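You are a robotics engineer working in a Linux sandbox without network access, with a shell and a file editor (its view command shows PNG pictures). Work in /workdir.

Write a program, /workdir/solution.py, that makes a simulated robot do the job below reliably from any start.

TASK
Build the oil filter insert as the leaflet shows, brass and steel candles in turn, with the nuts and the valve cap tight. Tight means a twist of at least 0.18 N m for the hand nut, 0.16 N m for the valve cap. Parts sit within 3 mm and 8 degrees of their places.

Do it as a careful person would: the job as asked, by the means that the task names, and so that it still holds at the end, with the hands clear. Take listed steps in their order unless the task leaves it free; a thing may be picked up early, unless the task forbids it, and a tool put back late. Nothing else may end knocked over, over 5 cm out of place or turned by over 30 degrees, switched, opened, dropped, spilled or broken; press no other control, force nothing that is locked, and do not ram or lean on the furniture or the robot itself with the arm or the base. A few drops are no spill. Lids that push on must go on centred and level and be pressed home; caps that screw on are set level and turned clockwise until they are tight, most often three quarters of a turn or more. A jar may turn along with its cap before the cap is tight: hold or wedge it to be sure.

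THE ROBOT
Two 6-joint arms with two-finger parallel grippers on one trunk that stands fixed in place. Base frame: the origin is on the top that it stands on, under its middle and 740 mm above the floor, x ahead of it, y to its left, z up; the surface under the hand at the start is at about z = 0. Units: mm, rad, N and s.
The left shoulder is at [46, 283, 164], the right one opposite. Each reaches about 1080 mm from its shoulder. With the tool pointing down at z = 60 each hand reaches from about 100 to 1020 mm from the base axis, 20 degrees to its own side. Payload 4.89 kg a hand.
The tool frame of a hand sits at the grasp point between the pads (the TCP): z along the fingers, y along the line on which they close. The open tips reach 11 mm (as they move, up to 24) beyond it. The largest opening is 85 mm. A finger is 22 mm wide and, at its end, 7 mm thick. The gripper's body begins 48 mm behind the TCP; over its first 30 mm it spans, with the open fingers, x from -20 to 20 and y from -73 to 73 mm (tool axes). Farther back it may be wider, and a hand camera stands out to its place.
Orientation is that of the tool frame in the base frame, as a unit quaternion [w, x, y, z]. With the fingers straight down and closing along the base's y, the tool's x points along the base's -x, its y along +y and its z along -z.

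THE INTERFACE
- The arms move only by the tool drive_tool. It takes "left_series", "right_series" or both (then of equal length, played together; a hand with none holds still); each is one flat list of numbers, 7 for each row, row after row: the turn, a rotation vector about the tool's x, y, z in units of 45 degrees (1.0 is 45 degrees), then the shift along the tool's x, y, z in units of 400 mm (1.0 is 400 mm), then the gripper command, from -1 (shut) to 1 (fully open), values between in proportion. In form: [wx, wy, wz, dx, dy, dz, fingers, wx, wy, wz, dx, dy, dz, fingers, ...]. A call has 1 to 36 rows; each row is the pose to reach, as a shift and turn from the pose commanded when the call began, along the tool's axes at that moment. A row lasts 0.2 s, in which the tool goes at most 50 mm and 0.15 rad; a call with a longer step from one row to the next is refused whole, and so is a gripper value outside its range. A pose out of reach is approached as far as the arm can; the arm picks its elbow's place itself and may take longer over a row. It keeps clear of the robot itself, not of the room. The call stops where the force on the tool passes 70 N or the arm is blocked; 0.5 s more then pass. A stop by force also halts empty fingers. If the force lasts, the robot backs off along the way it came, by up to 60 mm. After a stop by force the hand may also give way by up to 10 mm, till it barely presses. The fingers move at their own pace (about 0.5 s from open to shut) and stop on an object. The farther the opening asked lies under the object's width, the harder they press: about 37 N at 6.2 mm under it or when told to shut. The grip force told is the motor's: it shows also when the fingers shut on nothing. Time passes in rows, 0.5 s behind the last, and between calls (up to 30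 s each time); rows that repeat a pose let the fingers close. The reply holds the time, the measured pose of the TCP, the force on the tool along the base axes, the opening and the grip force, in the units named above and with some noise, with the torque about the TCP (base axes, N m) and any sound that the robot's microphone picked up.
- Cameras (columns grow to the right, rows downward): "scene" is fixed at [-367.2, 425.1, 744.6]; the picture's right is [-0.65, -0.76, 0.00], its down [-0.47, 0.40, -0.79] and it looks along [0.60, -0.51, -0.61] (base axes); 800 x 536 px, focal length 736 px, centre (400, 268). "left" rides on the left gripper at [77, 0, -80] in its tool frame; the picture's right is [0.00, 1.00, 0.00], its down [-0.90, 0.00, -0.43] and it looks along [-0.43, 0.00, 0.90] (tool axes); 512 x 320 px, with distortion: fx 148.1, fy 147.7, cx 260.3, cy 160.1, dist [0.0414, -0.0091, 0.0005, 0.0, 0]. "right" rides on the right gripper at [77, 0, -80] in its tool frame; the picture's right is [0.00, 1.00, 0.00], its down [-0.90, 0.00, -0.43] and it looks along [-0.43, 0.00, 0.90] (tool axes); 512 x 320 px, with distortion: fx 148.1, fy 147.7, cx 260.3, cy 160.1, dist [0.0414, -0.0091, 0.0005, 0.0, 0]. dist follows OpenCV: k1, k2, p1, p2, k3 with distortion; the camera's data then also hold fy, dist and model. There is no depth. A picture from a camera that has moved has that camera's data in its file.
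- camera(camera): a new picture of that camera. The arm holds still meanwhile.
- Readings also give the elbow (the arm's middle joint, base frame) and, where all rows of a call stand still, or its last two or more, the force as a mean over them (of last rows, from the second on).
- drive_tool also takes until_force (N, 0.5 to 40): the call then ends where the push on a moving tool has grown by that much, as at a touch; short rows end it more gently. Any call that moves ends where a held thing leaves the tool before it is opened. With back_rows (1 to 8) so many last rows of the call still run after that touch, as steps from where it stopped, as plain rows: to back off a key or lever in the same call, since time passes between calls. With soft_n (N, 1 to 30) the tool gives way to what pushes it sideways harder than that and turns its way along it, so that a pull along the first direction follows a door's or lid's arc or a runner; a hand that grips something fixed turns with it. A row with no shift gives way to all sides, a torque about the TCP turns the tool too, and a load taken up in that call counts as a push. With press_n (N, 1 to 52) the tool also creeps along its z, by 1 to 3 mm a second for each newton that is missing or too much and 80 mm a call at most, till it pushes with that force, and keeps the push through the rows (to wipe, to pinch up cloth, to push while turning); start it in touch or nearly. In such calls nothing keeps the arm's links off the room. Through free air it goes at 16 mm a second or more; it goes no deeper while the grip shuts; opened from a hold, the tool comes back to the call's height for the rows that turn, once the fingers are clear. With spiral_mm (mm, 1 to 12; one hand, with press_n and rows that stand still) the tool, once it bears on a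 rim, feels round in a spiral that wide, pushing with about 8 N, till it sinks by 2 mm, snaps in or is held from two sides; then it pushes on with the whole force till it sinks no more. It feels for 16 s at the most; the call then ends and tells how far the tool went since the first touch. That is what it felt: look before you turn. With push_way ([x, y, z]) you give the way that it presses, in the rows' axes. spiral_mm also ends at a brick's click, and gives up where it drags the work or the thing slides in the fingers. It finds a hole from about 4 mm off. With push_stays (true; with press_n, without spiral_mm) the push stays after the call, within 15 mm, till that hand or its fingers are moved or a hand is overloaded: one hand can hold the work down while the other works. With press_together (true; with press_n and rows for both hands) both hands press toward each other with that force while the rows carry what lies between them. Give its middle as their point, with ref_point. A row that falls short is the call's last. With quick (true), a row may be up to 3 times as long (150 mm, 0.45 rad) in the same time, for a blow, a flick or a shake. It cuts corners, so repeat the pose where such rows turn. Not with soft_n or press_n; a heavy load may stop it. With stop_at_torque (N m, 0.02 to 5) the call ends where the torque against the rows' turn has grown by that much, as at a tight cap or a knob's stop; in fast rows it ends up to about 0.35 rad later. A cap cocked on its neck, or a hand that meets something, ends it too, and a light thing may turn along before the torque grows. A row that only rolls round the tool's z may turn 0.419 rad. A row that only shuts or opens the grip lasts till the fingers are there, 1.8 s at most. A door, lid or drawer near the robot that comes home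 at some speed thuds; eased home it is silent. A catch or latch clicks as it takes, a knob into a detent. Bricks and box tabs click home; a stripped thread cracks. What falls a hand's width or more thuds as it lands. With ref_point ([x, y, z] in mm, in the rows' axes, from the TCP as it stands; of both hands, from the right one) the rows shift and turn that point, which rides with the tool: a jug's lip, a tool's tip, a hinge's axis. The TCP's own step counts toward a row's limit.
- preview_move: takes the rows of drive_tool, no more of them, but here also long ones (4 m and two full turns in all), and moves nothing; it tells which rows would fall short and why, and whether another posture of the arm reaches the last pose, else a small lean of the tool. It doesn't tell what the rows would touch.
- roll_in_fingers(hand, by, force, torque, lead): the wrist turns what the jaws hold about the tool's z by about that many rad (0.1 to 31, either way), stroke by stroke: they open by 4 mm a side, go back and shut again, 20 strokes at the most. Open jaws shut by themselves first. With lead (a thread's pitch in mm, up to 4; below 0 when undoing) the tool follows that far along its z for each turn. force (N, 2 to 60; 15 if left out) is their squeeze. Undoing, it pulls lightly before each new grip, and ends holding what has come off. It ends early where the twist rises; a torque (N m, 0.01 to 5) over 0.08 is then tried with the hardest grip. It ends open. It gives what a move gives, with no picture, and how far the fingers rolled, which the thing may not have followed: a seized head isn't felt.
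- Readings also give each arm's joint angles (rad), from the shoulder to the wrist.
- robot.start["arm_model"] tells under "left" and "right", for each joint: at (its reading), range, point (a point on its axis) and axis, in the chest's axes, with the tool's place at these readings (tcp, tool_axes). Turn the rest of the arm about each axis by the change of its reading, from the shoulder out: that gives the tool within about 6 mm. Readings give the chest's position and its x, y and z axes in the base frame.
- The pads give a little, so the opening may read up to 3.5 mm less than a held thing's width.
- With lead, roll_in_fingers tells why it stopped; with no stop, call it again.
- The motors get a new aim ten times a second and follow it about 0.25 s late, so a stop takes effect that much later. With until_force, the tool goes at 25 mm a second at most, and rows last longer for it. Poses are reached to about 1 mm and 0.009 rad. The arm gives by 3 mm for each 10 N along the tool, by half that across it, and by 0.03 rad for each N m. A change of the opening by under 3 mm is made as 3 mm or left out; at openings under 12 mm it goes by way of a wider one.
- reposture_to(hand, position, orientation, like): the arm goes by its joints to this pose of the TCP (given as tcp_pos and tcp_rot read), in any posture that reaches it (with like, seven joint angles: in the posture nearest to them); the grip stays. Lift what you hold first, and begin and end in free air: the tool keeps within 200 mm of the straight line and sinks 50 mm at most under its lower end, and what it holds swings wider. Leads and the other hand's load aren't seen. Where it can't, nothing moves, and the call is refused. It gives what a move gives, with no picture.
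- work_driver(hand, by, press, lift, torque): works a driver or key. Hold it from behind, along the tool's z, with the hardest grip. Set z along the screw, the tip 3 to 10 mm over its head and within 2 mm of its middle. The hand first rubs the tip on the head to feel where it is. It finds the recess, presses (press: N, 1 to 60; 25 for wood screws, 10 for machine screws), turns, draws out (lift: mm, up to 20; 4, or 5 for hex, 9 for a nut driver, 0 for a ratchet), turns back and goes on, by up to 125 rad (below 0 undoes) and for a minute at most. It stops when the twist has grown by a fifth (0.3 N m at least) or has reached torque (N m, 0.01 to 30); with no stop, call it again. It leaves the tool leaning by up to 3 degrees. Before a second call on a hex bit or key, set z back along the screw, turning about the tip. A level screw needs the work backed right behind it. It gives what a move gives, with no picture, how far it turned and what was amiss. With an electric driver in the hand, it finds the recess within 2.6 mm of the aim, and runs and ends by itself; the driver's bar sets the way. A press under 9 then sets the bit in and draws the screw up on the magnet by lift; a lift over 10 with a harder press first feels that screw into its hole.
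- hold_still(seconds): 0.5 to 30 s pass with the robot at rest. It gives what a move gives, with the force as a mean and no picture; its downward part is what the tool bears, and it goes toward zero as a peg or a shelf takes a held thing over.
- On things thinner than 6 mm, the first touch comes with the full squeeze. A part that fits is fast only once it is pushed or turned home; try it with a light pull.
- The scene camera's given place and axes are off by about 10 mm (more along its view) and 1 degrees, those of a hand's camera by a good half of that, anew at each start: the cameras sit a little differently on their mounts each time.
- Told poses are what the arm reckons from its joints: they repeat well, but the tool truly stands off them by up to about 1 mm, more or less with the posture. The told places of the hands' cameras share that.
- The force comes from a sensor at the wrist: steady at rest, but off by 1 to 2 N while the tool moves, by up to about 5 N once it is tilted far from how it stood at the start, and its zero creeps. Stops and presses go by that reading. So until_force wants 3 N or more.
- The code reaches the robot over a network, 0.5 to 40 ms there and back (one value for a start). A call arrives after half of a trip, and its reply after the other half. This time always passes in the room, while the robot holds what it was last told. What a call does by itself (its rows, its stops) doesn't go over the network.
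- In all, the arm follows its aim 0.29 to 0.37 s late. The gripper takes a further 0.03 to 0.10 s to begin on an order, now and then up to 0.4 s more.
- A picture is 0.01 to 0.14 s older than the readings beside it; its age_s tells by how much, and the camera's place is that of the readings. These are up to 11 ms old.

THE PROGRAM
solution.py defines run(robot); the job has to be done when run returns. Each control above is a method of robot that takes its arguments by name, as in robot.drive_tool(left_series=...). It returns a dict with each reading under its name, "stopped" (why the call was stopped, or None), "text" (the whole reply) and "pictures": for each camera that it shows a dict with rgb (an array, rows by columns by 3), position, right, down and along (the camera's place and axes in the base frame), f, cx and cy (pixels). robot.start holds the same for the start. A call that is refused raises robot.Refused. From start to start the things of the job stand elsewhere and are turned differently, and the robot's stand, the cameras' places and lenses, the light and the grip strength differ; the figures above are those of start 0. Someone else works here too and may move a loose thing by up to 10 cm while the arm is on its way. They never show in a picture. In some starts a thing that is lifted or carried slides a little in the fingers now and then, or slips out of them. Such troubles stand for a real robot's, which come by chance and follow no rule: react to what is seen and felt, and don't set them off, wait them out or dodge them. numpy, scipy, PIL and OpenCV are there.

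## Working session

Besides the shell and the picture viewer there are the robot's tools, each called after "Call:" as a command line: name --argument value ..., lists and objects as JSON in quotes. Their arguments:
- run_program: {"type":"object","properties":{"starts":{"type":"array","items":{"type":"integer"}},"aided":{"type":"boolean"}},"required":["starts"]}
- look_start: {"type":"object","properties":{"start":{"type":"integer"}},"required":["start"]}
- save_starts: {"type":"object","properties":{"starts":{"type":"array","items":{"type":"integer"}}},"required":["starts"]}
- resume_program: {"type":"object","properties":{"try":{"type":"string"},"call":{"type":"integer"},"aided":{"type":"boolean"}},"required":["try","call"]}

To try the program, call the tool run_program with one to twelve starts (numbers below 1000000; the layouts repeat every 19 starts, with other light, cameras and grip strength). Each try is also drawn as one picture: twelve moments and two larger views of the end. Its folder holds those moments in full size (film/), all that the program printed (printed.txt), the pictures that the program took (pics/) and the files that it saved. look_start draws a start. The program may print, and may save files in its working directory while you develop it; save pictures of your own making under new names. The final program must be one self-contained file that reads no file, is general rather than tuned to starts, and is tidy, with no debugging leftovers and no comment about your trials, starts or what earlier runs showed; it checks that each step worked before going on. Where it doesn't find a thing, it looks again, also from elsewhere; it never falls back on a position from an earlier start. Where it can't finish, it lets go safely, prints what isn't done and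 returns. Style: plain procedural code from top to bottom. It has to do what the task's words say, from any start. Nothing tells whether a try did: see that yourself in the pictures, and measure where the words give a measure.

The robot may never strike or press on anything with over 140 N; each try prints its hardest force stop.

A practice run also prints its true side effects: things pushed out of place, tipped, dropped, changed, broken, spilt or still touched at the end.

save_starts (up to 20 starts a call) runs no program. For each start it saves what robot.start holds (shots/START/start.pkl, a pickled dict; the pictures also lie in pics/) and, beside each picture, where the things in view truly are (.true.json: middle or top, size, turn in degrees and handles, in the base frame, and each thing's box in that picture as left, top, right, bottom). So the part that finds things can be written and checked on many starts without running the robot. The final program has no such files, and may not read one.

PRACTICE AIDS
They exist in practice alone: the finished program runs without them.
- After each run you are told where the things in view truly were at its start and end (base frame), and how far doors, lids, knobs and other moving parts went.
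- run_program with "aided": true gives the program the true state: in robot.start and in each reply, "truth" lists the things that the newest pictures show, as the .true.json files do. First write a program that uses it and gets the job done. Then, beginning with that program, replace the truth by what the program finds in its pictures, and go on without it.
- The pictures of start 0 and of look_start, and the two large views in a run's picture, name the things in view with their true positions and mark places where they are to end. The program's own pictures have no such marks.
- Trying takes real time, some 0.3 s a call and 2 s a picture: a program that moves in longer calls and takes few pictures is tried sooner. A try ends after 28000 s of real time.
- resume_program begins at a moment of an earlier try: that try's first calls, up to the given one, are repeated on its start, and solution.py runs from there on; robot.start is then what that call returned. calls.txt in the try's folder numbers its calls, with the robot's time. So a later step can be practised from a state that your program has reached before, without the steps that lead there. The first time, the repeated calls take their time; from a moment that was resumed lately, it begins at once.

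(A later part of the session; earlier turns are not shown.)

```bash
cd /workdir && wc -l src/*.py dev/*.py && cat src/10_head.py src/20_camera.py src/30_base.py
```

```text
   99 src/10_head.py
  207 src/20_camera.py
   60 src/30_base.py
  112 src/40_parts.py
  251 src/50_motion.py
  137 src/60_survey.py
  134 src/70_pick.py
  213 src/80_place.py
   43 src/90_run.py
   27 dev/common0.py
   47 dev/fit.py
   16 dev/geo.py
    8 dev/helpers.py
   22 dev/m1.py
   16 dev/off.py
   28 dev/rv.py
   10 dev/shots11.py
   48 dev/survey_collect.py
    8 dev/t1.py
   15 dev/t2.py
   13 dev/t_cal.py
   12 dev/t_det.py
   43 dev/tail.py
    6 dev/truth.py
   23 dev/x.py
 1598 total
"""Build the lube oil filter insert of the leaflet with two arms, guided by the hand cameras and by touch.

Lengths are in mm, forces in N and yaws in degrees, all in the base frame unless a name says otherwise.
"""
import cv2
import numpy as np
from scipy.ndimage import distance_transform_edt
from scipy.optimize import least_squares
from scipy.spatial.transform import Rotation

SIDE = {"left": 1.0, "right": -1.0}

# A hand camera's told place and its right, down and along axes in the tool frame.
CAMERA_AT = np.array([77.0, 0.0, -80.0])
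CAMERA_AXES = Rotation.from_euler("zy", (90, -25.5), degrees=True).as_matrix()

# The filter's base and top plate.
RIM, DECK, RING, STUD_TOP = 76.0, 22.0, 56.0, 127.0
PLATE, STUD_HOLE, TIP_HOLE = 6.2, 4.65, 6.25
TABLE = np.array([350.0, 0.0]), np.array([330.0, 620.0])    # the middle and half the size of what is searched
SURE = 0.33         # a sighting has to score this much
SAFE = 150.0        # nothing of the job stands higher than this

# The loose parts: how many there are, the outer radius, the full height, the height of the top face, how far the
# fingers reach down over that face, and the height at which the part rests. "rings" are the circles on the face.
# "edges" are all circles that show: height, radius, and whether the near half (1), the far half (-1) or all (0).
# "mouth" is the height of the part's foot where it meets its socket or stud, "seat" where it is home, and "deep"
# how far the fingers can push it where that is less: to the start of its thread, or till they touch the neck.
CANDLE = dict(count=3, radius=11.0, height=100.0, face=89.5, grip=20.0, rest=0.0, mouth=22.0, seat=10.0, rings=(10.9,),
              edges=((1, 10.6, 1), (13.4, 11, 1), (85, 11, 1), (90.2, 10.5, -1), (90.7, 5, 1)))
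KINDS = {
    "plate": dict(count=1, radius=76.0, height=34.0, face=6.0, grip=-2.5, rest=0.0, mouth=127.0, seat=100.0,
                  rings=(76.2,), edges=((PLATE, 76.1, 0), (34, 8.45, 0))),
    "magnet": dict(count=1, radius=13.0, height=70.0, face=70.0, grip=22.0, rest=0.0, mouth=22.0, seat=10.0,
                   rings=(12.7,), edges=((1.5, 13, 1), (69, 12.7, 0))),
    "brass candle": CANDLE,
    "steel candle": CANDLE,
    "spacer": dict(count=3, radius=9.0, height=78.0, face=78.0, grip=22.0, rest=0.0, mouth=127.0, seat=22.0,
                   rings=(8.8, 4.3), edges=((1, 9, 1), (78, 8.9, -1), (77.7, 4.6, 0))),
    "washer": dict(count=3, radius=11.0, height=4.0, face=4.0, grip=5.0, rest=14.0, mouth=127.0, seat=106.0,
                   deep=107.5, rings=(11.0, 4.2), edges=((2.6, 11, 1), (3.3, 11, -1), (3.2, 4.8, 0))),
    "nut": dict(count=3, radius=13.0, height=14.0, face=14.0, grip=11.0, rest=0.0, mouth=127.0, seat=110.0,
                deep=118.0, pitch=1.25, tight=0.18, rings=(12.7, 4.1), edges=((0, 13, 1), (13.8, 13, 0), (13.9, 4, 0))),
    "poppet": dict(count=1, radius=8.0, height=16.0, face=16.0, grip=7.0, rest=0.0, mouth=134.0, seat=106.0,
                   deep=125.0, rings=(8.0,), edges=((2, 8, 1), (16, 8, 0))),
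    "spring": dict(count=1, radius=8.0, height=20.0, face=20.0, grip=8.0, rest=0.0, mouth=134.0, seat=122.0,
                   rings=(7.8, 4.8), edges=((1.5, 8, 1), (20, 7.8, -1), (20.8, 5, 0))),
    "cap": dict(count=1, radius=16.8, height=24.0, face=24.0, grip=16.0, rest=0.0, mouth=142.0, seat=120.0,
                deep=127.0, pitch=1.5, tight=0.16, rings=(16.0,), edges=((0, 16.8, 1), (23.5, 16.3, -1))),
}

# The leaflet's order. The angles count anticlockwise from a stud; None is the middle.
STEPS = [("magnet", None)]
for part_kind, first in (("brass candle", 40), ("steel candle", 80), ("spacer", 0)):
    STEPS += [(part_kind, first + 120 * k) for k in range(3)]
STEPS += [("plate", None)] + [(part_kind, 120 * k) for part_kind in ("washer", "nut") for k in range(3)]
STEPS += [("poppet", None), ("spring", None), ("cap", None)]

now = {}            # the newest readings
aim = {}            # each hand's commanded place, axes, yaw and opening
job = {"base": None, "loose": [], "built": [], "rack": [], "room": None, "hand": None, "held": None}
calibration = {hand: np.zeros(6) for hand in SIDE}   # each camera's offset from its told pose: mm and 0.01 rad
camera_gaps = {hand: [] for hand in SIDE}


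def ramp(value, low, high):
    """0 at low, 1 at high and beyond."""
    return np.clip((value - low) / (high - low), 0, 1)


def heading(degrees):
    return np.array([np.cos(np.radians(degrees)), np.sin(np.radians(degrees))])


def upright(yaw):
    """Tool axes with the fingers straight down; the camera looks along the yaw."""
    cos, sin = heading(yaw)
    return np.array([[-cos, -sin, 0], [-sin, cos, 0], [0, 0, -1.0]])


def tool_pose(hand):
    w, x, y, z = now[hand + "_tcp_rot"]
    return np.array(now[hand + "_tcp_pos"], float), Rotation.from_quat([x, y, z, w]).as_matrix()


def fingertip(width):
    """How far the tips reach beyond the TCP at an opening."""
    return np.interp(width, (0, 17, 25, 34, 51, 70, 85), (24.3, 24.1, 23.7, 23.0, 20.7, 16.2, 10.8))


def gripper_boxes(width):
    """The pads, finger links and palm as convex bodies: their corners in the tool frame."""
    tip, half = fingertip(width), width / 2
    levels = [((tip, 11, half, half + 7.5), (tip - 38, 11, half, half + 9)),
              ((tip - 20, 7, half + 5, half + 9), (tip - 45, 9, half + 2, half + 22)),
              ((tip - 38, 14, half - 1, half + 16), (-48, 20, 0.3 * half + 10, 0.3 * half + 60)),
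              ((-48, 20, 0, 0.3 * half + 60), (-70, 20, 0, 0.3 * half + 60))]
    return [np.array([(sx * depth, side * y, z) for z, depth, *ys in level for y in ys for sx in (-1, 1)])
            for level in levels for side in (-1, 1)]

# ---------------------------------------------------------------- pictures

def make_view(hand, picture, width):
    """Turn a hand camera's picture into a view: told pose, lens, and the pixels that the gripper leaves free."""
    u, _, vt = np.linalg.svd(np.array([picture["right"], picture["down"], picture["along"]], float).T)
    tool_axes = u @ vt @ CAMERA_AXES.T
    # The camera's told place and the tool's readings differ by a steady millimetre or so; keep to the readings.
    if len(camera_gaps[hand]) < 12:
        camera_gaps[hand].append(picture["position"] - tool_axes @ CAMERA_AT - tool_pose(hand)[0])
    place = picture["position"] - np.median(camera_gaps[hand], 0)
    rgb = picture["rgb"].astype(np.float32)
    view = {"hand": hand, "told": (place, u @ vt), "tool": (place - tool_axes @ CAMERA_AT, tool_axes), "width": width,
            "lens": (picture["f"], picture.get("fy", picture["f"]), picture["cx"], picture["cy"]),
            "dist": picture.get("dist", [0] * 5), "rgb": cv2.GaussianBlur(rgb, (0, 0), 0.6),
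            "tone": cv2.GaussianBlur(16 * np.sqrt(rgb + 10), (0, 0), 0.5)}
    mask_gripper(view)
    return view


def mask_gripper(view):
    free = np.zeros(view["rgb"].shape[:2], np.uint8)
    free[3:-3, 3:-3] = 1
    place, axes = view["tool"]
    for box in gripper_boxes(view["width"]):
        corners = project(view, place + box @ axes.T)
        cv2.fillConvexPoly(free, cv2.convexHull(np.clip(corners, -2000, 2000).round().astype(np.int32)), 0)
    view["free"] = cv2.erode(free, np.ones((3, 3), np.uint8)).astype(np.float32)


def eye(view):
    """The camera's true place and axes: the told ones, corrected by the calibration."""
    place, axes = view["told"]
    shift = view.get("trial", calibration[view["hand"]])
    return place + axes @ shift[:3], axes @ cv2.Rodrigues(shift[3:] / 100)[0]


def project(view, points):
    place, axes = eye(view)
    q = (points - place) @ axes
    depth = np.maximum(q[..., 2], 1.0)
    x, y = q[..., 0] / depth, q[..., 1] / depth
    k1, k2, p1, p2, k3 = view["dist"]
    fx, fy, cx, cy = view["lens"]
    r2 = np.minimum(x * x + y * y, 4.5)
    gain = 1 + r2 * (k1 + r2 * (k2 + r2 * k3))
    return np.stack([fx * (x * gain + 2 * p1 * x * y + p2 * (r2 + 2 * x * x)) + cx,
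                     fy * (y * gain + p1 * (r2 + 2 * y * y) + 2 * p2 * x * y) + cy], -1)


def sample(image, pixels, how=cv2.INTER_LINEAR):
    """Image values at a list or a grid of pixels; zero outside the image."""
    grid = np.clip(pixels, -99, 9999).astype(np.float32)
    if grid.ndim == 2:
        return cv2.remap(image, grid[:, None], None, how)[:, 0]
    return cv2.remap(image, grid, None, how)


def colour_shares(rgb):
    """How red, yellow, green and blue each pixel is, from 0 to 1, and how light, as a logarithm."""
    r, g, b = (np.log(np.maximum(rgb[..., k], 0) + 8) for k in range(3))
    return {"red": ramp(r - g, 0.4, 0.7), "yellow": ramp(g - b, 0.2, 0.5) * ramp(r - g, -0.1, 0.05),
            "green": ramp(np.minimum(g - r, g - b), 0.04, 0.14), "blue": ramp(b - r, 0.08, 0.24) * ramp(b - g, 0.02, 0.1),
            "light": (r + g) / 2 - 4.5}


# ---------------------------------------------------------------- fitting outlines to edges

def circle(centre, radius, count, axes=np.eye(3)):
    """Points of a circle and their tangents, side by side in one array."""
    angle = np.arange(count) * 2 * np.pi / count
    cos, sin = np.cos(angle)[:, None], np.sin(angle)[:, None]
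    return np.hstack([centre + radius * (cos * axes[:, 0] + sin * axes[:, 1]), cos * axes[:, 1] - sin * axes[:, 0]])


def hidden(points, place, solids):
    """Which points lie behind one of the upright cylinders (x, y, radius, foot, top), seen from a place."""
    behind = np.zeros(len(points), bool)
    ray = place - points
    for x, y, radius, foot, top in solids:
        first = np.maximum((foot - points[:, 2]) / ray[:, 2], 0)
        last = (top - points[:, 2]) / ray[:, 2]
        start = points[:, :2] - (x, y)
        nearest = np.clip(-(start * ray[:, :2]).sum(1) / (ray[:, :2] ** 2).sum(1).clip(1e-9), first, last)
        behind |= (last > first) & (np.hypot(*(start + nearest[:, None] * ray[:, :2]).T) < radius)
    return behind


def find_edges(view, pixels, normals, reach):
    """For each pixel: how far along its normal the best edge lies, and how clear that edge is (0 to 1)."""
    steps = np.arange(-reach - 0.75, reach + 0.76, 0.25)
    line = pixels[:, None] + steps[:, None] * normals[:, None]
    aside = 0.8 * normals[:, None, ::-1] * (-1, 1)
    strips = [sample(view["tone"], line + k * aside, cv2.INTER_CUBIC) for k in (-1, 0, 1)]
    tone = sum(strips) / 3
    slope = np.linalg.norm(tone[:, 4:] - tone[:, :-4], axis=2)
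    steps = steps[2:-2]
    rows = np.arange(len(pixels))
    best = np.argmax(slope[:, 1:-1] * np.exp(-0.5 * (steps[1:-1] / reach) ** 2), 1) + 1
    before, peak, after = slope[rows, best - 1], slope[rows, best], slope[rows, best + 1]
    offset = steps[best] + 0.25 * np.clip(0.5 * (before - after) / np.minimum(before - 2 * peak + after, -1e-6), -1, 1)
    across = np.linalg.norm(strips[2][rows, best + 2] - strips[0][rows, best + 2], axis=1) / 1.6
    return offset, np.clip((peak - across - 3) / 12, 0, 1)


def fit(views, outline, start, spread, reaches=(3, 2, 1.5, 1.2), solids=()):
    """Move the numbers in start until outline(numbers, view) lies on the edges in the views.

    outline gives points with tangents and a weight for each; spread says how far each number may be off.
    Returns the numbers and the share of the visible outline that found its edge.
    """
    start, spread = np.array(start, float), np.array(spread, float)
    numbers = start.copy()
    loose = np.nonzero(spread)[0]
    stiffness = np.diag((0.5 / spread[loose]) ** 2)
    support = 0.0
    for reach in reaches:
        slopes, offsets, weights, visible = [], [], [], []
        for view in views:
            line, weight = outline(numbers, view)
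            pixels = project(view, line[:, :3])
            tangents = project(view, line[:, :3] + 0.1 * line[:, 3:]) - pixels
            normals = tangents[:, ::-1] * (-1, 1) / np.linalg.norm(tangents, axis=1, keepdims=True).clip(1e-9)
            weight = weight * (sample(view["free"], pixels) > 0.99) * ~hidden(line[:, :3], eye(view)[0], solids)
            offset, clarity = find_edges(view, pixels, normals, reach)
            columns = []
            for k in loose:
                moved = outline(numbers + 0.01 * np.eye(len(numbers))[k], view)[0]
                columns.append(((project(view, moved[:, :3]) - pixels) * normals).sum(1) / 0.01)
            slopes.append(np.stack(columns, 1))
            offsets.append(offset)
            weights.append(weight * clarity)
            visible.append(weight)
        slope, offset, weight = np.vstack(slopes), np.concatenate(offsets), np.concatenate(weights)
        step = np.zeros(len(loose))
        for k in range(8):
            trust = weight / (1 + ((offset - slope @ step) / (reach * max(0.2, 0.6 - 0.1 * k))) ** 2)
            step = np.linalg.solve(slope.T @ (slope * trust[:, None]) + stiffness,
                                   slope.T @ (trust * offset) + stiffness @ (start - numbers)[loose])
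        numbers[loose] += step
        support = (weight * (abs(offset - slope @ step) < 0.6)).sum() / max(np.concatenate(visible).sum(), 12)
    return numbers, support


# ---------------------------------------------------------------- top-down maps

def make_grid(middle, half, cell):
    xs, ys = (np.arange(m - h, m + h + 0.01, cell) for m, h in zip(middle, np.broadcast_to(half, 2)))
    return np.stack(np.meshgrid(xs, ys, indexing="ij"), -1)


def level_maps(views, grid, height):
    """Lay the views on the level plane at this height and average them.

    Only what truly lies at this height agrees between views. Gives the edge directions (as cosine and sine
    of twice their angle), the colour shares and how well each cell is seen.
    """
    cell = grid[1, 0, 0] - grid[0, 0, 0]
    names = ("cos", "sin", "red", "yellow", "green", "blue", "light")
    total = {name: np.zeros(grid.shape[:2], np.float32) for name in names}
    seen = np.zeros(grid.shape[:2], np.float32)
    for view in views:
        place = eye(view)[0]
        inside = [np.nonzero(abs(axis - at) < 1.5 * (place[2] - height))[0]
                  for axis, at in ((grid[:, 0, 0], place[0]), (grid[0, :, 1], place[1]))]
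        if min(map(len, inside)) < 5:
            continue
        window = tuple(slice(index[0], index[-1] + 1) for index in inside)
        points = np.dstack([grid[window], np.full(grid[window].shape[:2], height)]).astype(np.float32)
        pixels = project(view, points)
        distance = np.linalg.norm(points - place, axis=2)
        weight = (sample(view["free"], pixels) > 0.99) * (200 / distance) ** 2 * ((place[2] - height) / distance) ** 2
        tone = sample(view["tone"], pixels, cv2.INTER_CUBIC)
        dx, dy = cv2.Scharr(tone, -1, 0, 1) / 32, cv2.Scharr(tone, -1, 1, 0) / 32
        xx, yy, xy = (dx * dx).sum(2), (dy * dy).sum(2), (dx * dy).sum(2)
        scale = weight / (xx + yy + (7 * cell * view["lens"][0] / distance) ** 2)
        total["cos"][window] += (xx - yy) * scale
        total["sin"][window] += 2 * xy * scale
        for name, share in colour_shares(sample(view["rgb"], pixels)).items():
            total[name][window] += share * weight
        seen[window] += weight
    maps = {name: value / (seen + 0.01) for name, value in total.items()}
    maps["seen"], maps["cell"] = seen, cell
    return maps


def ring_score(maps, radius):
    """For each cell: how well a circle of this radius round it lies on edges."""
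    half = int(radius / maps["cell"]) + 3
    x, y = np.mgrid[-half:half + 1, -half:half + 1] * maps["cell"]
    ring = np.exp(-0.5 * ((np.hypot(x, y) - radius) / (0.6 * maps["cell"])) ** 2)
    twice = 2 * np.arctan2(y, x)
    return sum(cv2.filter2D(maps[name], -1, (ring * wave(twice) / ring.sum()).astype(np.float32),
                            borderType=cv2.BORDER_CONSTANT) for name, wave in (("cos", np.cos), ("sin", np.sin)))


def band_mean(maps, name, inner, outer):
    """For each cell: the mean of a map between two radii round it."""
    half = int(outer / maps["cell"]) + 1
    radius = np.hypot(*np.mgrid[-half:half + 1, -half:half + 1]) * maps["cell"]
    band = ((radius >= inner) & (radius <= outer)).astype(np.float32)
    return cv2.filter2D(maps[name], -1, band / band.sum(), borderType=cv2.BORDER_REPLICATE)


def best_cell(score, grid):
    index = np.unravel_index(np.argmax(score), score.shape)
    return grid[index], float(score[index])

# ---------------------------------------------------------------- the base and the cameras' calibration

def on_ring(pose, degrees):
    """The place on the ring of studs and sockets that lies so far round from the first stud."""
    return pose[:2] + RING * heading(pose[2] + degrees)


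def base_outline(pose, view=None):
    """The base's rim, socket rims and stud tops; pose is x, y and the yaw of a stud."""
    rings = [circle(np.r_[pose[:2], DECK], RIM, 100), circle(np.r_[pose[:2], DECK], 13.4, 24)]
    for degrees in range(0, 360, 40):
        if degrees % 120:
            rings.append(circle(np.r_[on_ring(pose, degrees), DECK], 11.25, 24))
        else:
            rings.append(circle(np.r_[on_ring(pose, degrees), STUD_TOP], 2.85, 14))
    line = np.vstack(rings)
    return line, np.ones(len(line))


def pattern_yaw(score, grid, middle, radius, places):
    """The yaw, from 0 to 120, at which holes at these angles on a ring round the middle score best."""
    yaws = np.arange(0, 120, 1.0)
    spots = middle + radius * np.moveaxis(heading(yaws[:, None] + places), 0, -1)
    cells = (spots - grid[0, 0]) / (grid[1, 0, 0] - grid[0, 0, 0])
    return yaws, sample(score, cells[..., ::-1]).mean(1)


def spot_base(views, middle, half):
    """The empty base's pose within a window of the table, and how well it fits."""
    grid = make_grid(middle, np.add(half, RIM + 5), 1.5)
    maps = level_maps(views, grid, DECK)
    place, _ = best_cell(ring_score(maps, RIM) + 2 * band_mean(maps, "green", 0, RIM), grid)
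    yaws, score = pattern_yaw(ring_score(maps, 11.25), grid, place, RING, np.array([40, 80, 160, 200, 280, 320]))
    return fit(views, base_outline, np.r_[place, yaws[np.argmax(score)]], (9, 9, 9), (4, 3, 2, 1.5))


def calibrate(views, rough):
    """Find a hand camera's true mounting from views of the base at several yaws and heights."""
    hand = views[0]["hand"]

    def outline(numbers, view):
        view["trial"] = numbers[3:]
        return base_outline(numbers[:3])

    singles = [spot_base([view], rough, 40)[0] for view in views]
    for pose in singles:
        pose[2] = singles[0][2] + (pose[2] - singles[0][2] + 60) % 120 - 60
    spots = [project(view, base_outline(pose)[0][:, :3]) for view, pose in zip(views, singles)]

    def misses(numbers):
        gaps = [project(view, outline(numbers, view)[0][:, :3]) - spot for view, spot in zip(views, spots)]
        return np.r_[np.ravel(gaps), numbers[3:] * (1, 1, 1, 6, 6, 6)]

    numbers = least_squares(misses, np.r_[np.median(singles, 0), calibration[hand]], loss="soft_l1").x
    numbers, support = fit(views, outline, numbers, (9, 9, 9, 9, 9, 9, 2, 2, 2), (4, 3, 2, 2, 1.5, 1.2, 1.2))
    calibration[hand] = numbers[3:]
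    for view in views:
        del view["trial"]
    return numbers[:3], support
```

```bash
cd /workdir && cat src/40_parts.py src/50_motion.py
```

```text
# ---------------------------------------------------------------- finding the loose parts

def part_outline(kind, foot, axes, view):
    """The edges of a round part whose foot is here and whose axis is the third of the axes."""
    shape, axis = KINDS[kind], axes[:, 2]
    toward = axes.T @ (eye(view)[0] - foot)
    away, bearing = np.hypot(*toward[:2]), np.arctan2(toward[1], toward[0])
    aslant = away > 2 * shape["radius"]
    lines, weights = [], []
    for height, radius, side in shape["edges"]:
        count = int(14 + 1.6 * radius)
        facing = np.cos(np.arange(count) * 2 * np.pi / count - bearing)
        lines.append(circle(foot + height * axis, radius, count, axes))
        weights.append((side * facing >= 0.3 * abs(side)) * (1.0 if height > 2 else 0.5) * (aslant or side < 1))
    heights = np.arange(3, shape["face"] - 2, 3.0)[:, None]
    flank = np.arccos(shape["radius"] / max(away, shape["radius"]))
    for angle in (bearing - flank, bearing + flank):
        rim = foot + shape["radius"] * axes[:, :2] @ (np.cos(angle), np.sin(angle))
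        lines.append(np.hstack([rim + heights * axis, np.tile(axis, (len(heights), 1))]))
        weights.append(np.full(len(heights), 0.7 * aslant))
    return np.vstack(lines), np.concatenate(weights)


def plate_outline(foot, axes, view=None):
    """The top plate's rim, its nine holes and the mouth of its neck; the first axis points to a stud hole."""
    face = foot + PLATE * axes[:, 2]
    lines = [circle(face, RIM, 100, axes), circle(foot + KINDS["plate"]["height"] * axes[:, 2], 8.45, 24, axes)]
    for degrees in range(0, 360, 40):
        lines.append(circle(face + RING * axes[:, :2] @ heading(degrees), TIP_HOLE if degrees % 120 else STUD_HOLE, 16, axes))
    line = np.vstack(lines)
    return line, np.ones(len(line))


def spun(yaw):
    return Rotation.from_euler("z", yaw, degrees=True).as_matrix()


def fit_standing(views, kind, place, solids=(), reaches=(2.5, 2, 1.5, 1.2)):
    """Refine where a standing part is (x, y); also gives the support of its outline."""
    rest = KINDS[kind]["rest"]
    return fit(views, lambda at, view: part_outline(kind, np.r_[at, rest], np.eye(3), view), place, (5, 5), reaches, solids)


def kind_maps(views, grid, kind, cache):
    """For each cell of the grid: how well the edges, and how well the colours, suit a part of this kind standing there."""
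    def level(height):
        if height not in cache:
            cache[height] = level_maps(views, grid, height)
        return cache[height]

    shape = KINDS[kind]
    radius, face = shape["radius"], level(shape["face"] + shape["rest"])
    edges = np.mean([ring_score(face, r) for r in shape["rings"]], 0).clip(0)
    inner = shape["rings"][1] + 1.5 if shape["rings"][1:] else 0
    top = {name: band_mean(face, name, inner, radius - 1.5) for name in ("red", "yellow", "green", "blue", "light")}
    contrast = top["light"] - band_mean(level(0), "light", radius + 6, radius + 20)
    grey = ramp(top["red"] + top["yellow"] + top["green"], 0.7, 0.3)
    colours = ramp(top["blue"], 0.9, 0.5)
    if kind != "plate":
        colours *= ramp(band_mean(level(0), "blue", radius + 6, radius + 20), 0.05, 0.25)
    if kind == "brass candle":
        colours *= ramp(band_mean(level(45), "yellow", 0, 7), 0.2, 0.6) * ramp(band_mean(level(75), "yellow", 0, 7), 0.05, 0.2)
    elif kind == "steel candle":
        body = [band_mean(level(45), name, 0, 7) for name in ("red", "yellow", "green", "blue")]
        colours *= grey * ramp(sum(body[:3]), 0.5, 0.2) * ramp(body[3], 1.0, 0.7)
    elif kind == "magnet":
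        body = band_mean(level(30), "light", 0, 9) - band_mean(level(0), "light", 25, 45)
        colours *= grey * ramp(np.minimum(body, contrast), -0.05, -0.3) * ramp(band_mean(level(30), "blue", 0, 9), 1.0, 0.7)
    elif kind == "spacer":
        colours *= ramp(top["red"], 0.1, 0.5) * ramp(band_mean(level(45), "red", 0, 6), 0.1, 0.5)
    elif kind in ("spring", "cap"):
        beside = np.maximum(band_mean(face, "yellow", radius + 3, radius + 7), band_mean(level(45), "yellow", 0, 7))
        colours *= ramp(top["yellow"], 0.3, 0.8) * ramp(beside, 0.9, 0.45)
    elif kind == "washer":
        colours *= ramp(band_mean(face, "yellow", 13, 24), 0.02, 0.1) * ramp(top["yellow"] + top["green"], 0.8, 0.4)
    elif kind == "nut":
        colours *= grey * ramp(top["light"] - band_mean(face, "light", 0, 2.5), 0.0, 0.2) * ramp(contrast, -0.7, -0.4)
    elif kind == "poppet":
        solid = band_mean(face, "light", 0, 3) - band_mean(face, "light", 10, 12)
        colours *= grey * ramp(solid, 0.1, 0.45) * ramp(contrast, 0.1, 0.45)
    else:
        colours *= grey
    return edges, colours


def detect(views, middle, half, wanted, taken):
    """Find standing parts in a window of the table: wanted gives how many of each kind, taken lists solids to skip.

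    The likeliest sighting claims its spot first. Returns (kind, place, score) for each.
    """
    grid, cache, sightings = make_grid(middle, np.add(half, 30), 1.5), {}, []
    for kind, count in wanted.items():
        edges, colours = kind_maps(views, grid, kind, cache)
        score = edges * colours * (abs(grid - middle) <= half).all(2)
        for x, y, radius, _, _ in taken:
            score[np.linalg.norm(grid - (x, y), axis=2) < radius + KINDS[kind]["radius"] - 4] = 0
        for _ in range(count + 3):
            place, value = best_cell(score, grid)
            if value < 0.1:
                break
            suit = best_cell(colours * (score == score.max()), grid)[1]
            score[np.linalg.norm(grid - place, axis=2) < 20] = 0
            near = sorted(views, key=lambda view: np.linalg.norm(eye(view)[0][:2] - place))[:7]
            place, support = fit_standing(near, kind, place, taken, (2, 1.5, 1.2))
            sightings.append((kind, place, np.sqrt(value * suit * support)))
    found = []
    for kind, place, score in sorted(sightings, key=lambda sighting: (sighting[0] != "plate", -sighting[2])):
        free = all(np.linalg.norm(place - other) > KINDS[kind]["radius"] + KINDS[name]["radius"] - 4 for name, other, _ in found)
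        if free and score > SURE and sum(name == kind for name, _, _ in found) < wanted[kind]:
            found.append((kind, place, score))
    return found

# ---------------------------------------------------------------- moving
# A pose is x, y, z of the TCP, then yaw, pitch and roll; with no pitch and roll the fingers point straight down.

def pose_at(place, z, yaw, pitch=0.0, roll=0.0):
    return np.array([place[0], place[1], z, yaw, pitch, roll], float)


def pose_axes(pose):
    return upright(pose[3]) @ Rotation.from_rotvec([pose[5], pose[4], 0], degrees=True).as_matrix()


def pose_of(place, axes, near_yaw):
    """The pose with this place and these axes whose yaw is nearest to the one given."""
    down = np.array([0, 0, -1.0])
    level = Rotation.align_vectors([down], [axes[:, 2]])[0].as_matrix() @ axes
    yaw = near_yaw + (np.degrees(np.arctan2(-level[1, 0], -level[0, 0])) - near_yaw + 180) % 360 - 180
    roll, pitch, _ = Rotation.from_matrix(upright(yaw).T @ axes).as_rotvec(degrees=True)
    return np.r_[place, yaw, pitch, roll]


def shoulder(hand):
    return np.array([60.0, 420.0 * SIDE[hand]])


def arm_yaw(hand, place):
    """The yaw at which the last joint is in the middle of its range, with the hand over this place."""
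    dx, dy = place[:2] - shoulder(hand)
    return np.degrees(np.arctan2(dy, dx) + SIDE[hand] * np.arcsin(min(1.0, 133 / np.hypot(dx, dy))))


def adopt_readings(hand):
    """Take the measured pose as the commanded one, as the robot does after a stop."""
    place, axes = tool_pose(hand)
    joints = now[hand + "_joint angles"]
    aim[hand].update(place=place, axes=axes, pose=pose_of(place, axes, SIDE[hand] * np.degrees(joints[6] - joints[0])))


def rows_for(hand, poses):
    rows = []
    for pose in poses:
        turn = Rotation.from_matrix(aim[hand]["axes"].T @ pose_axes(pose)).as_rotvec() / (np.pi / 4)
        shift = aim[hand]["axes"].T @ (pose[:3] - aim[hand]["place"]) / 400
        rows += [*turn, *shift, aim[hand]["width"] / 42.6 - 1]
    return {hand + "_series": [float(value) for value in rows]}


def between(start, waypoints, step, turn):
    """Poses along the waypoints, at most so many mm and degrees apart."""
    poses = []
    for end in waypoints:
        count = int(np.ceil(max(np.linalg.norm((end - start)[:3]) / step, np.linalg.norm((end - start)[3:]) / turn, 0.5)))
        poses += [start + (end - start) * (k + 1) / count for k in range(count)]
        start = end
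    return poses


def move(robot, hand, *waypoints, step=42.0, **options):
    """Drive a hand through the waypoints. True if it got there with nothing stopping it."""
    poses = between(aim[hand]["pose"], waypoints, step, 7.5)
    poses.append(poses[-1])
    while poses:
        count = 36
        while abs(np.array(poses[:count])[:, 3] - aim[hand]["pose"][3]).max() > 170:
            count -= 1
        batch, poses = poses[:count], poses[count:]
        reply = robot.drive_tool(**rows_for(hand, batch), **options)
        now.update(reply)
        end = batch[-1]
        place, axes = tool_pose(hand)
        error = Rotation.from_matrix(pose_axes(end).T @ axes).as_rotvec()
        if reply["stopped"] or np.linalg.norm(place - end[:3]) > 6 or np.linalg.norm(error) > 0.04:
            log("stop", hand, end, place, reply["stopped"], now[hand + "_wrist_force"])
            adopt_readings(hand)
            return False
        # The arm lands a little off its aim each time; the readings slowly correct the belief about that aim.
        trust = 0.3 if np.linalg.norm(end[:3] - aim[hand]["pose"][:3]) > 10 and not poses and not options else 0.0
        aim[hand].update(pose=end, place=end[:3] + trust * (place - end[:3]),
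                         axes=pose_axes(end) @ Rotation.from_rotvec(trust * error).as_matrix())
    return True


def shifted(hand, dx=0.0, dy=0.0, dz=0.0):
    return aim[hand]["pose"] + (dx, dy, dz, 0, 0, 0)


def set_fingers(robot, hand, width):
    """Open or shut the fingers on the spot; gives the opening that they came to."""
    aim[hand]["width"] = float(np.clip(width, 0, 85.2))
    now.update(robot.drive_tool(**{hand + "_series": [0, 0, 0, 0, 0, 0, aim[hand]["width"] / 42.6 - 1]}))
    return now[hand + "_width"]


def hang(hand):
    """How far the fingers, or what they hold, reach under the TCP."""
    return max(25.0, np.linalg.norm(job["held"]["foot"])) if job["held"] and hand == job["hand"] else 25.0


def at_height(pose, z):
    return np.r_[pose[:2], z, pose[3:]]


def route(hand, pose, extra=0.0):
    """Waypoints to a pose by way of a height at which the hand and its load clear everything."""
    start = aim[hand]["pose"]
    low = SAFE + hang(hand) + extra
    first, last = start.copy(), pose.copy()
    first[2], last[2] = max(start[2], low), max(pose[2], low)
    way = [first, last, pose]
    # Swing round the arm's own column instead of passing close by it.
    line = last[:2] - first[:2]
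    share = np.clip((shoulder(hand) - first[:2]) @ line / max(line @ line, 1), 0, 1)
    middle = first + share * (last - first)
    away = middle[:2] - shoulder(hand)
    if 0 < share < 1 and np.linalg.norm(away) < 290:
        middle[:2] = shoulder(hand) + away * 290 / np.linalg.norm(away)
        way.insert(1, middle)
    return [point for k, point in enumerate(way) if np.abs(point - ([start] + way)[k]).max() > 0.01] or [pose]


def reachable(robot, hand, waypoints):
    try:
        poses = between(aim[hand]["pose"], waypoints, 400, 80)
        return "fall short" not in robot.preview_move(**rows_for(hand, poses))["text"]
    except robot.Refused:
        return False


def rise(robot, hand):
    """Go straight up out of the work, slowly at first."""
    top = at_height(aim[hand]["pose"], SAFE + hang(hand) + 5)
    if top[2] > aim[hand]["pose"][2]:
        move(robot, hand, shifted(hand, dz=min(25, top[2] - aim[hand]["pose"][2])), step=10)
        move(robot, hand, top)


def park(robot, hand):
    return move(robot, hand, *route(hand, pose_at((390, 470 * SIDE[hand]), 440, 0), 35))


def take_turn(robot, hand):
    """Make this the working hand; the other one gets out of its way."""
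    if job["hand"] not in (None, hand):
        park(robot, job["hand"])
    job["hand"] = hand


def look(robot, hand):
    return make_view(hand, robot.camera(camera=hand)["pictures"][hand], now[hand + "_width"])


# ---------------------------------------------------------------- what stands in the way

def built_place(kind, degrees):
    return job["base"][:2] if degrees is None else on_ring(job["base"], degrees)


def filter_solids():
    """The base and what is built on it, as upright cylinders (x, y, radius, foot, top)."""
    solids = [(*job["base"][:2], RIM - 1, 0, DECK - 1)]
    solids += [(*on_ring(job["base"], degrees), 4, DECK, STUD_TOP - 1) for degrees in (0, 120, 240)]
    for kind, degrees in job["built"]:
        place, seat = built_place(kind, degrees), KINDS[kind]["seat"]
        solids.append((*place, KINDS[kind]["radius"] - 0.5, seat, seat + KINDS[kind]["face"] - 1))
        if kind == "plate" or "candle" in kind:
            solids.append((*place, 12 if kind == "plate" else 3, seat, seat + KINDS[kind]["height"] - 1))
    return solids


def held_pose(tool):
    """The held part's foot and axes in the base frame."""
    return tool[0] + tool[1] @ job["held"]["foot"], tool[1] @ job["held"]["axes"]


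def held_solids(view):
    if job["held"] is None:
        return []
    shape, foot = KINDS[job["held"]["kind"]], held_pose(view["tool"])[0]
    return [(*foot[:2], shape["radius"] + 1.5, foot[2], foot[2] + shape["face"])]


def loose_solids(but=None):
    solids = []
    for part in job["loose"]:
        shape = KINDS[part["kind"]]
        if part is not but:
            rest = shape["rest"]
            solids.append((*part["place"], shape["radius"], rest, rest + shape["face"]))
            solids.append((*part["place"], 14 if part["kind"] == "plate" else 4, rest, rest + shape["height"]))
    return solids


def fixed_solids():
    """The washers' rack, the camera mast and the arms' columns."""
    mast = [(0, 0, 50, 0, 70), (45, 0, 35, 0, 115), (-20, 0, 30, 0, 600)]
    return job["rack"] + mast + [(*shoulder(hand), radius, 0, top) for hand in SIDE for radius, top in ((78, 30), (62, 230))]


def gripper_points(width):
    """Points all over the gripper, its camera and the wrist, in the tool frame."""
    bodies = gripper_boxes(width)
    for x, y, z in (((45, 105), (-25, 25), (-66, -110)), ((-38, 38), (-55, 55), (-70, -130)), ((-40, 40), (-40, 40), (-130, -280))):
        bodies.append(np.array([(a, b, c) for c in z for b in y for a in x]))
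    shares = np.linspace(0, 1, 5)
    blend = np.stack([1 - shares, shares], 1)
    return np.vstack([np.einsum("ai,bj,ck,ijkd->abcd", blend, blend, blend, body.reshape(2, 2, 2, 3)).reshape(-1, 3)
                      for body in bodies])


def clearance(pose, hull, solids):
    """The least gap between the points of the hull, at this pose and on the way down to it, and the things round it."""
    points = pose[:3] + hull @ pose_axes(pose).T
    solids = np.array([solid for solid in solids if np.hypot(*(solid[:2] - pose[:2])) < solid[2] + 220] + [(0, 0, 0, 0, 0)])
    beside = np.linalg.norm(points[:, None, :2] - solids[:, :2], axis=2) - solids[:, 2]
    gap = np.maximum(beside, points[:, 2:] - solids[:, 4]).min()
    if job["room"] is not None:
        corner, cell, leaning, standing = job["room"]
        for gaps, slope in ((leaning, 0.45), (standing, 0.0)):
            cells = np.clip((points[:, :2] - points[:, 2:] * (slope, 0) - corner) / cell, 0, np.subtract(gaps.shape, 1))
            gap = min(gap, gaps[tuple(cells.astype(int).T)].min())
    return gap


def map_room(views):
    """Note how far each spot is from the leaflet, which leans back, and from the post and wall behind the table."""
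    grid = make_grid((560, 0), (260, 700), 4.0)
    maps = level_maps(views, grid, 0.0)
    covered = (maps["blue"] < 0.2) & (maps["seen"] > 0.02)
    for x, y, radius, _, _ in filter_solids() + loose_solids() + job["rack"]:
        covered &= np.linalg.norm(grid - (x, y), axis=2) > radius + 5
    covered = cv2.morphologyEx(covered.astype(np.uint8), cv2.MORPH_OPEN, np.ones((7, 7), np.uint8)) > 0
    table = np.median(maps["light"][maps["blue"] > 0.6])
    behind = grid[..., 0] > 620
    leaning = covered & (maps["light"] > table - 0.3) & (grid[..., 0] > 480)
    standing = covered & ~leaning & behind
    standing = cv2.morphologyEx(standing.astype(np.uint8), cv2.MORPH_OPEN, np.ones((7, 7), np.uint8)) > 0
    gaps = [4.0 * (distance_transform_edt(~blocked) - distance_transform_edt(blocked)) if blocked.any()
            else np.full(blocked.shape, 99.0) for blocked in (leaning, standing)]
    job["room"] = (grid[0, 0], 4.0, *gaps)


def map_rack():
    """The rack is a rail under the washers with a cross foot at each end."""
    places = np.array([part["place"] for part in job["loose"] if part["kind"] == "washer"])
    if len(places) == 3:
        middle = places.mean(0)
        along = np.linalg.svd(places - middle)[2][0]
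        across = along[::-1] * (-1, 1)
        spots = [middle + k * along for k in range(-84, 85, 6)]
        spots += [middle + end * along + k * across for end in (-88, 88) for k in range(-24, 25, 8)]
        job["rack"] = [(*spot, 6.5, 0, 14) for spot in spots]
```

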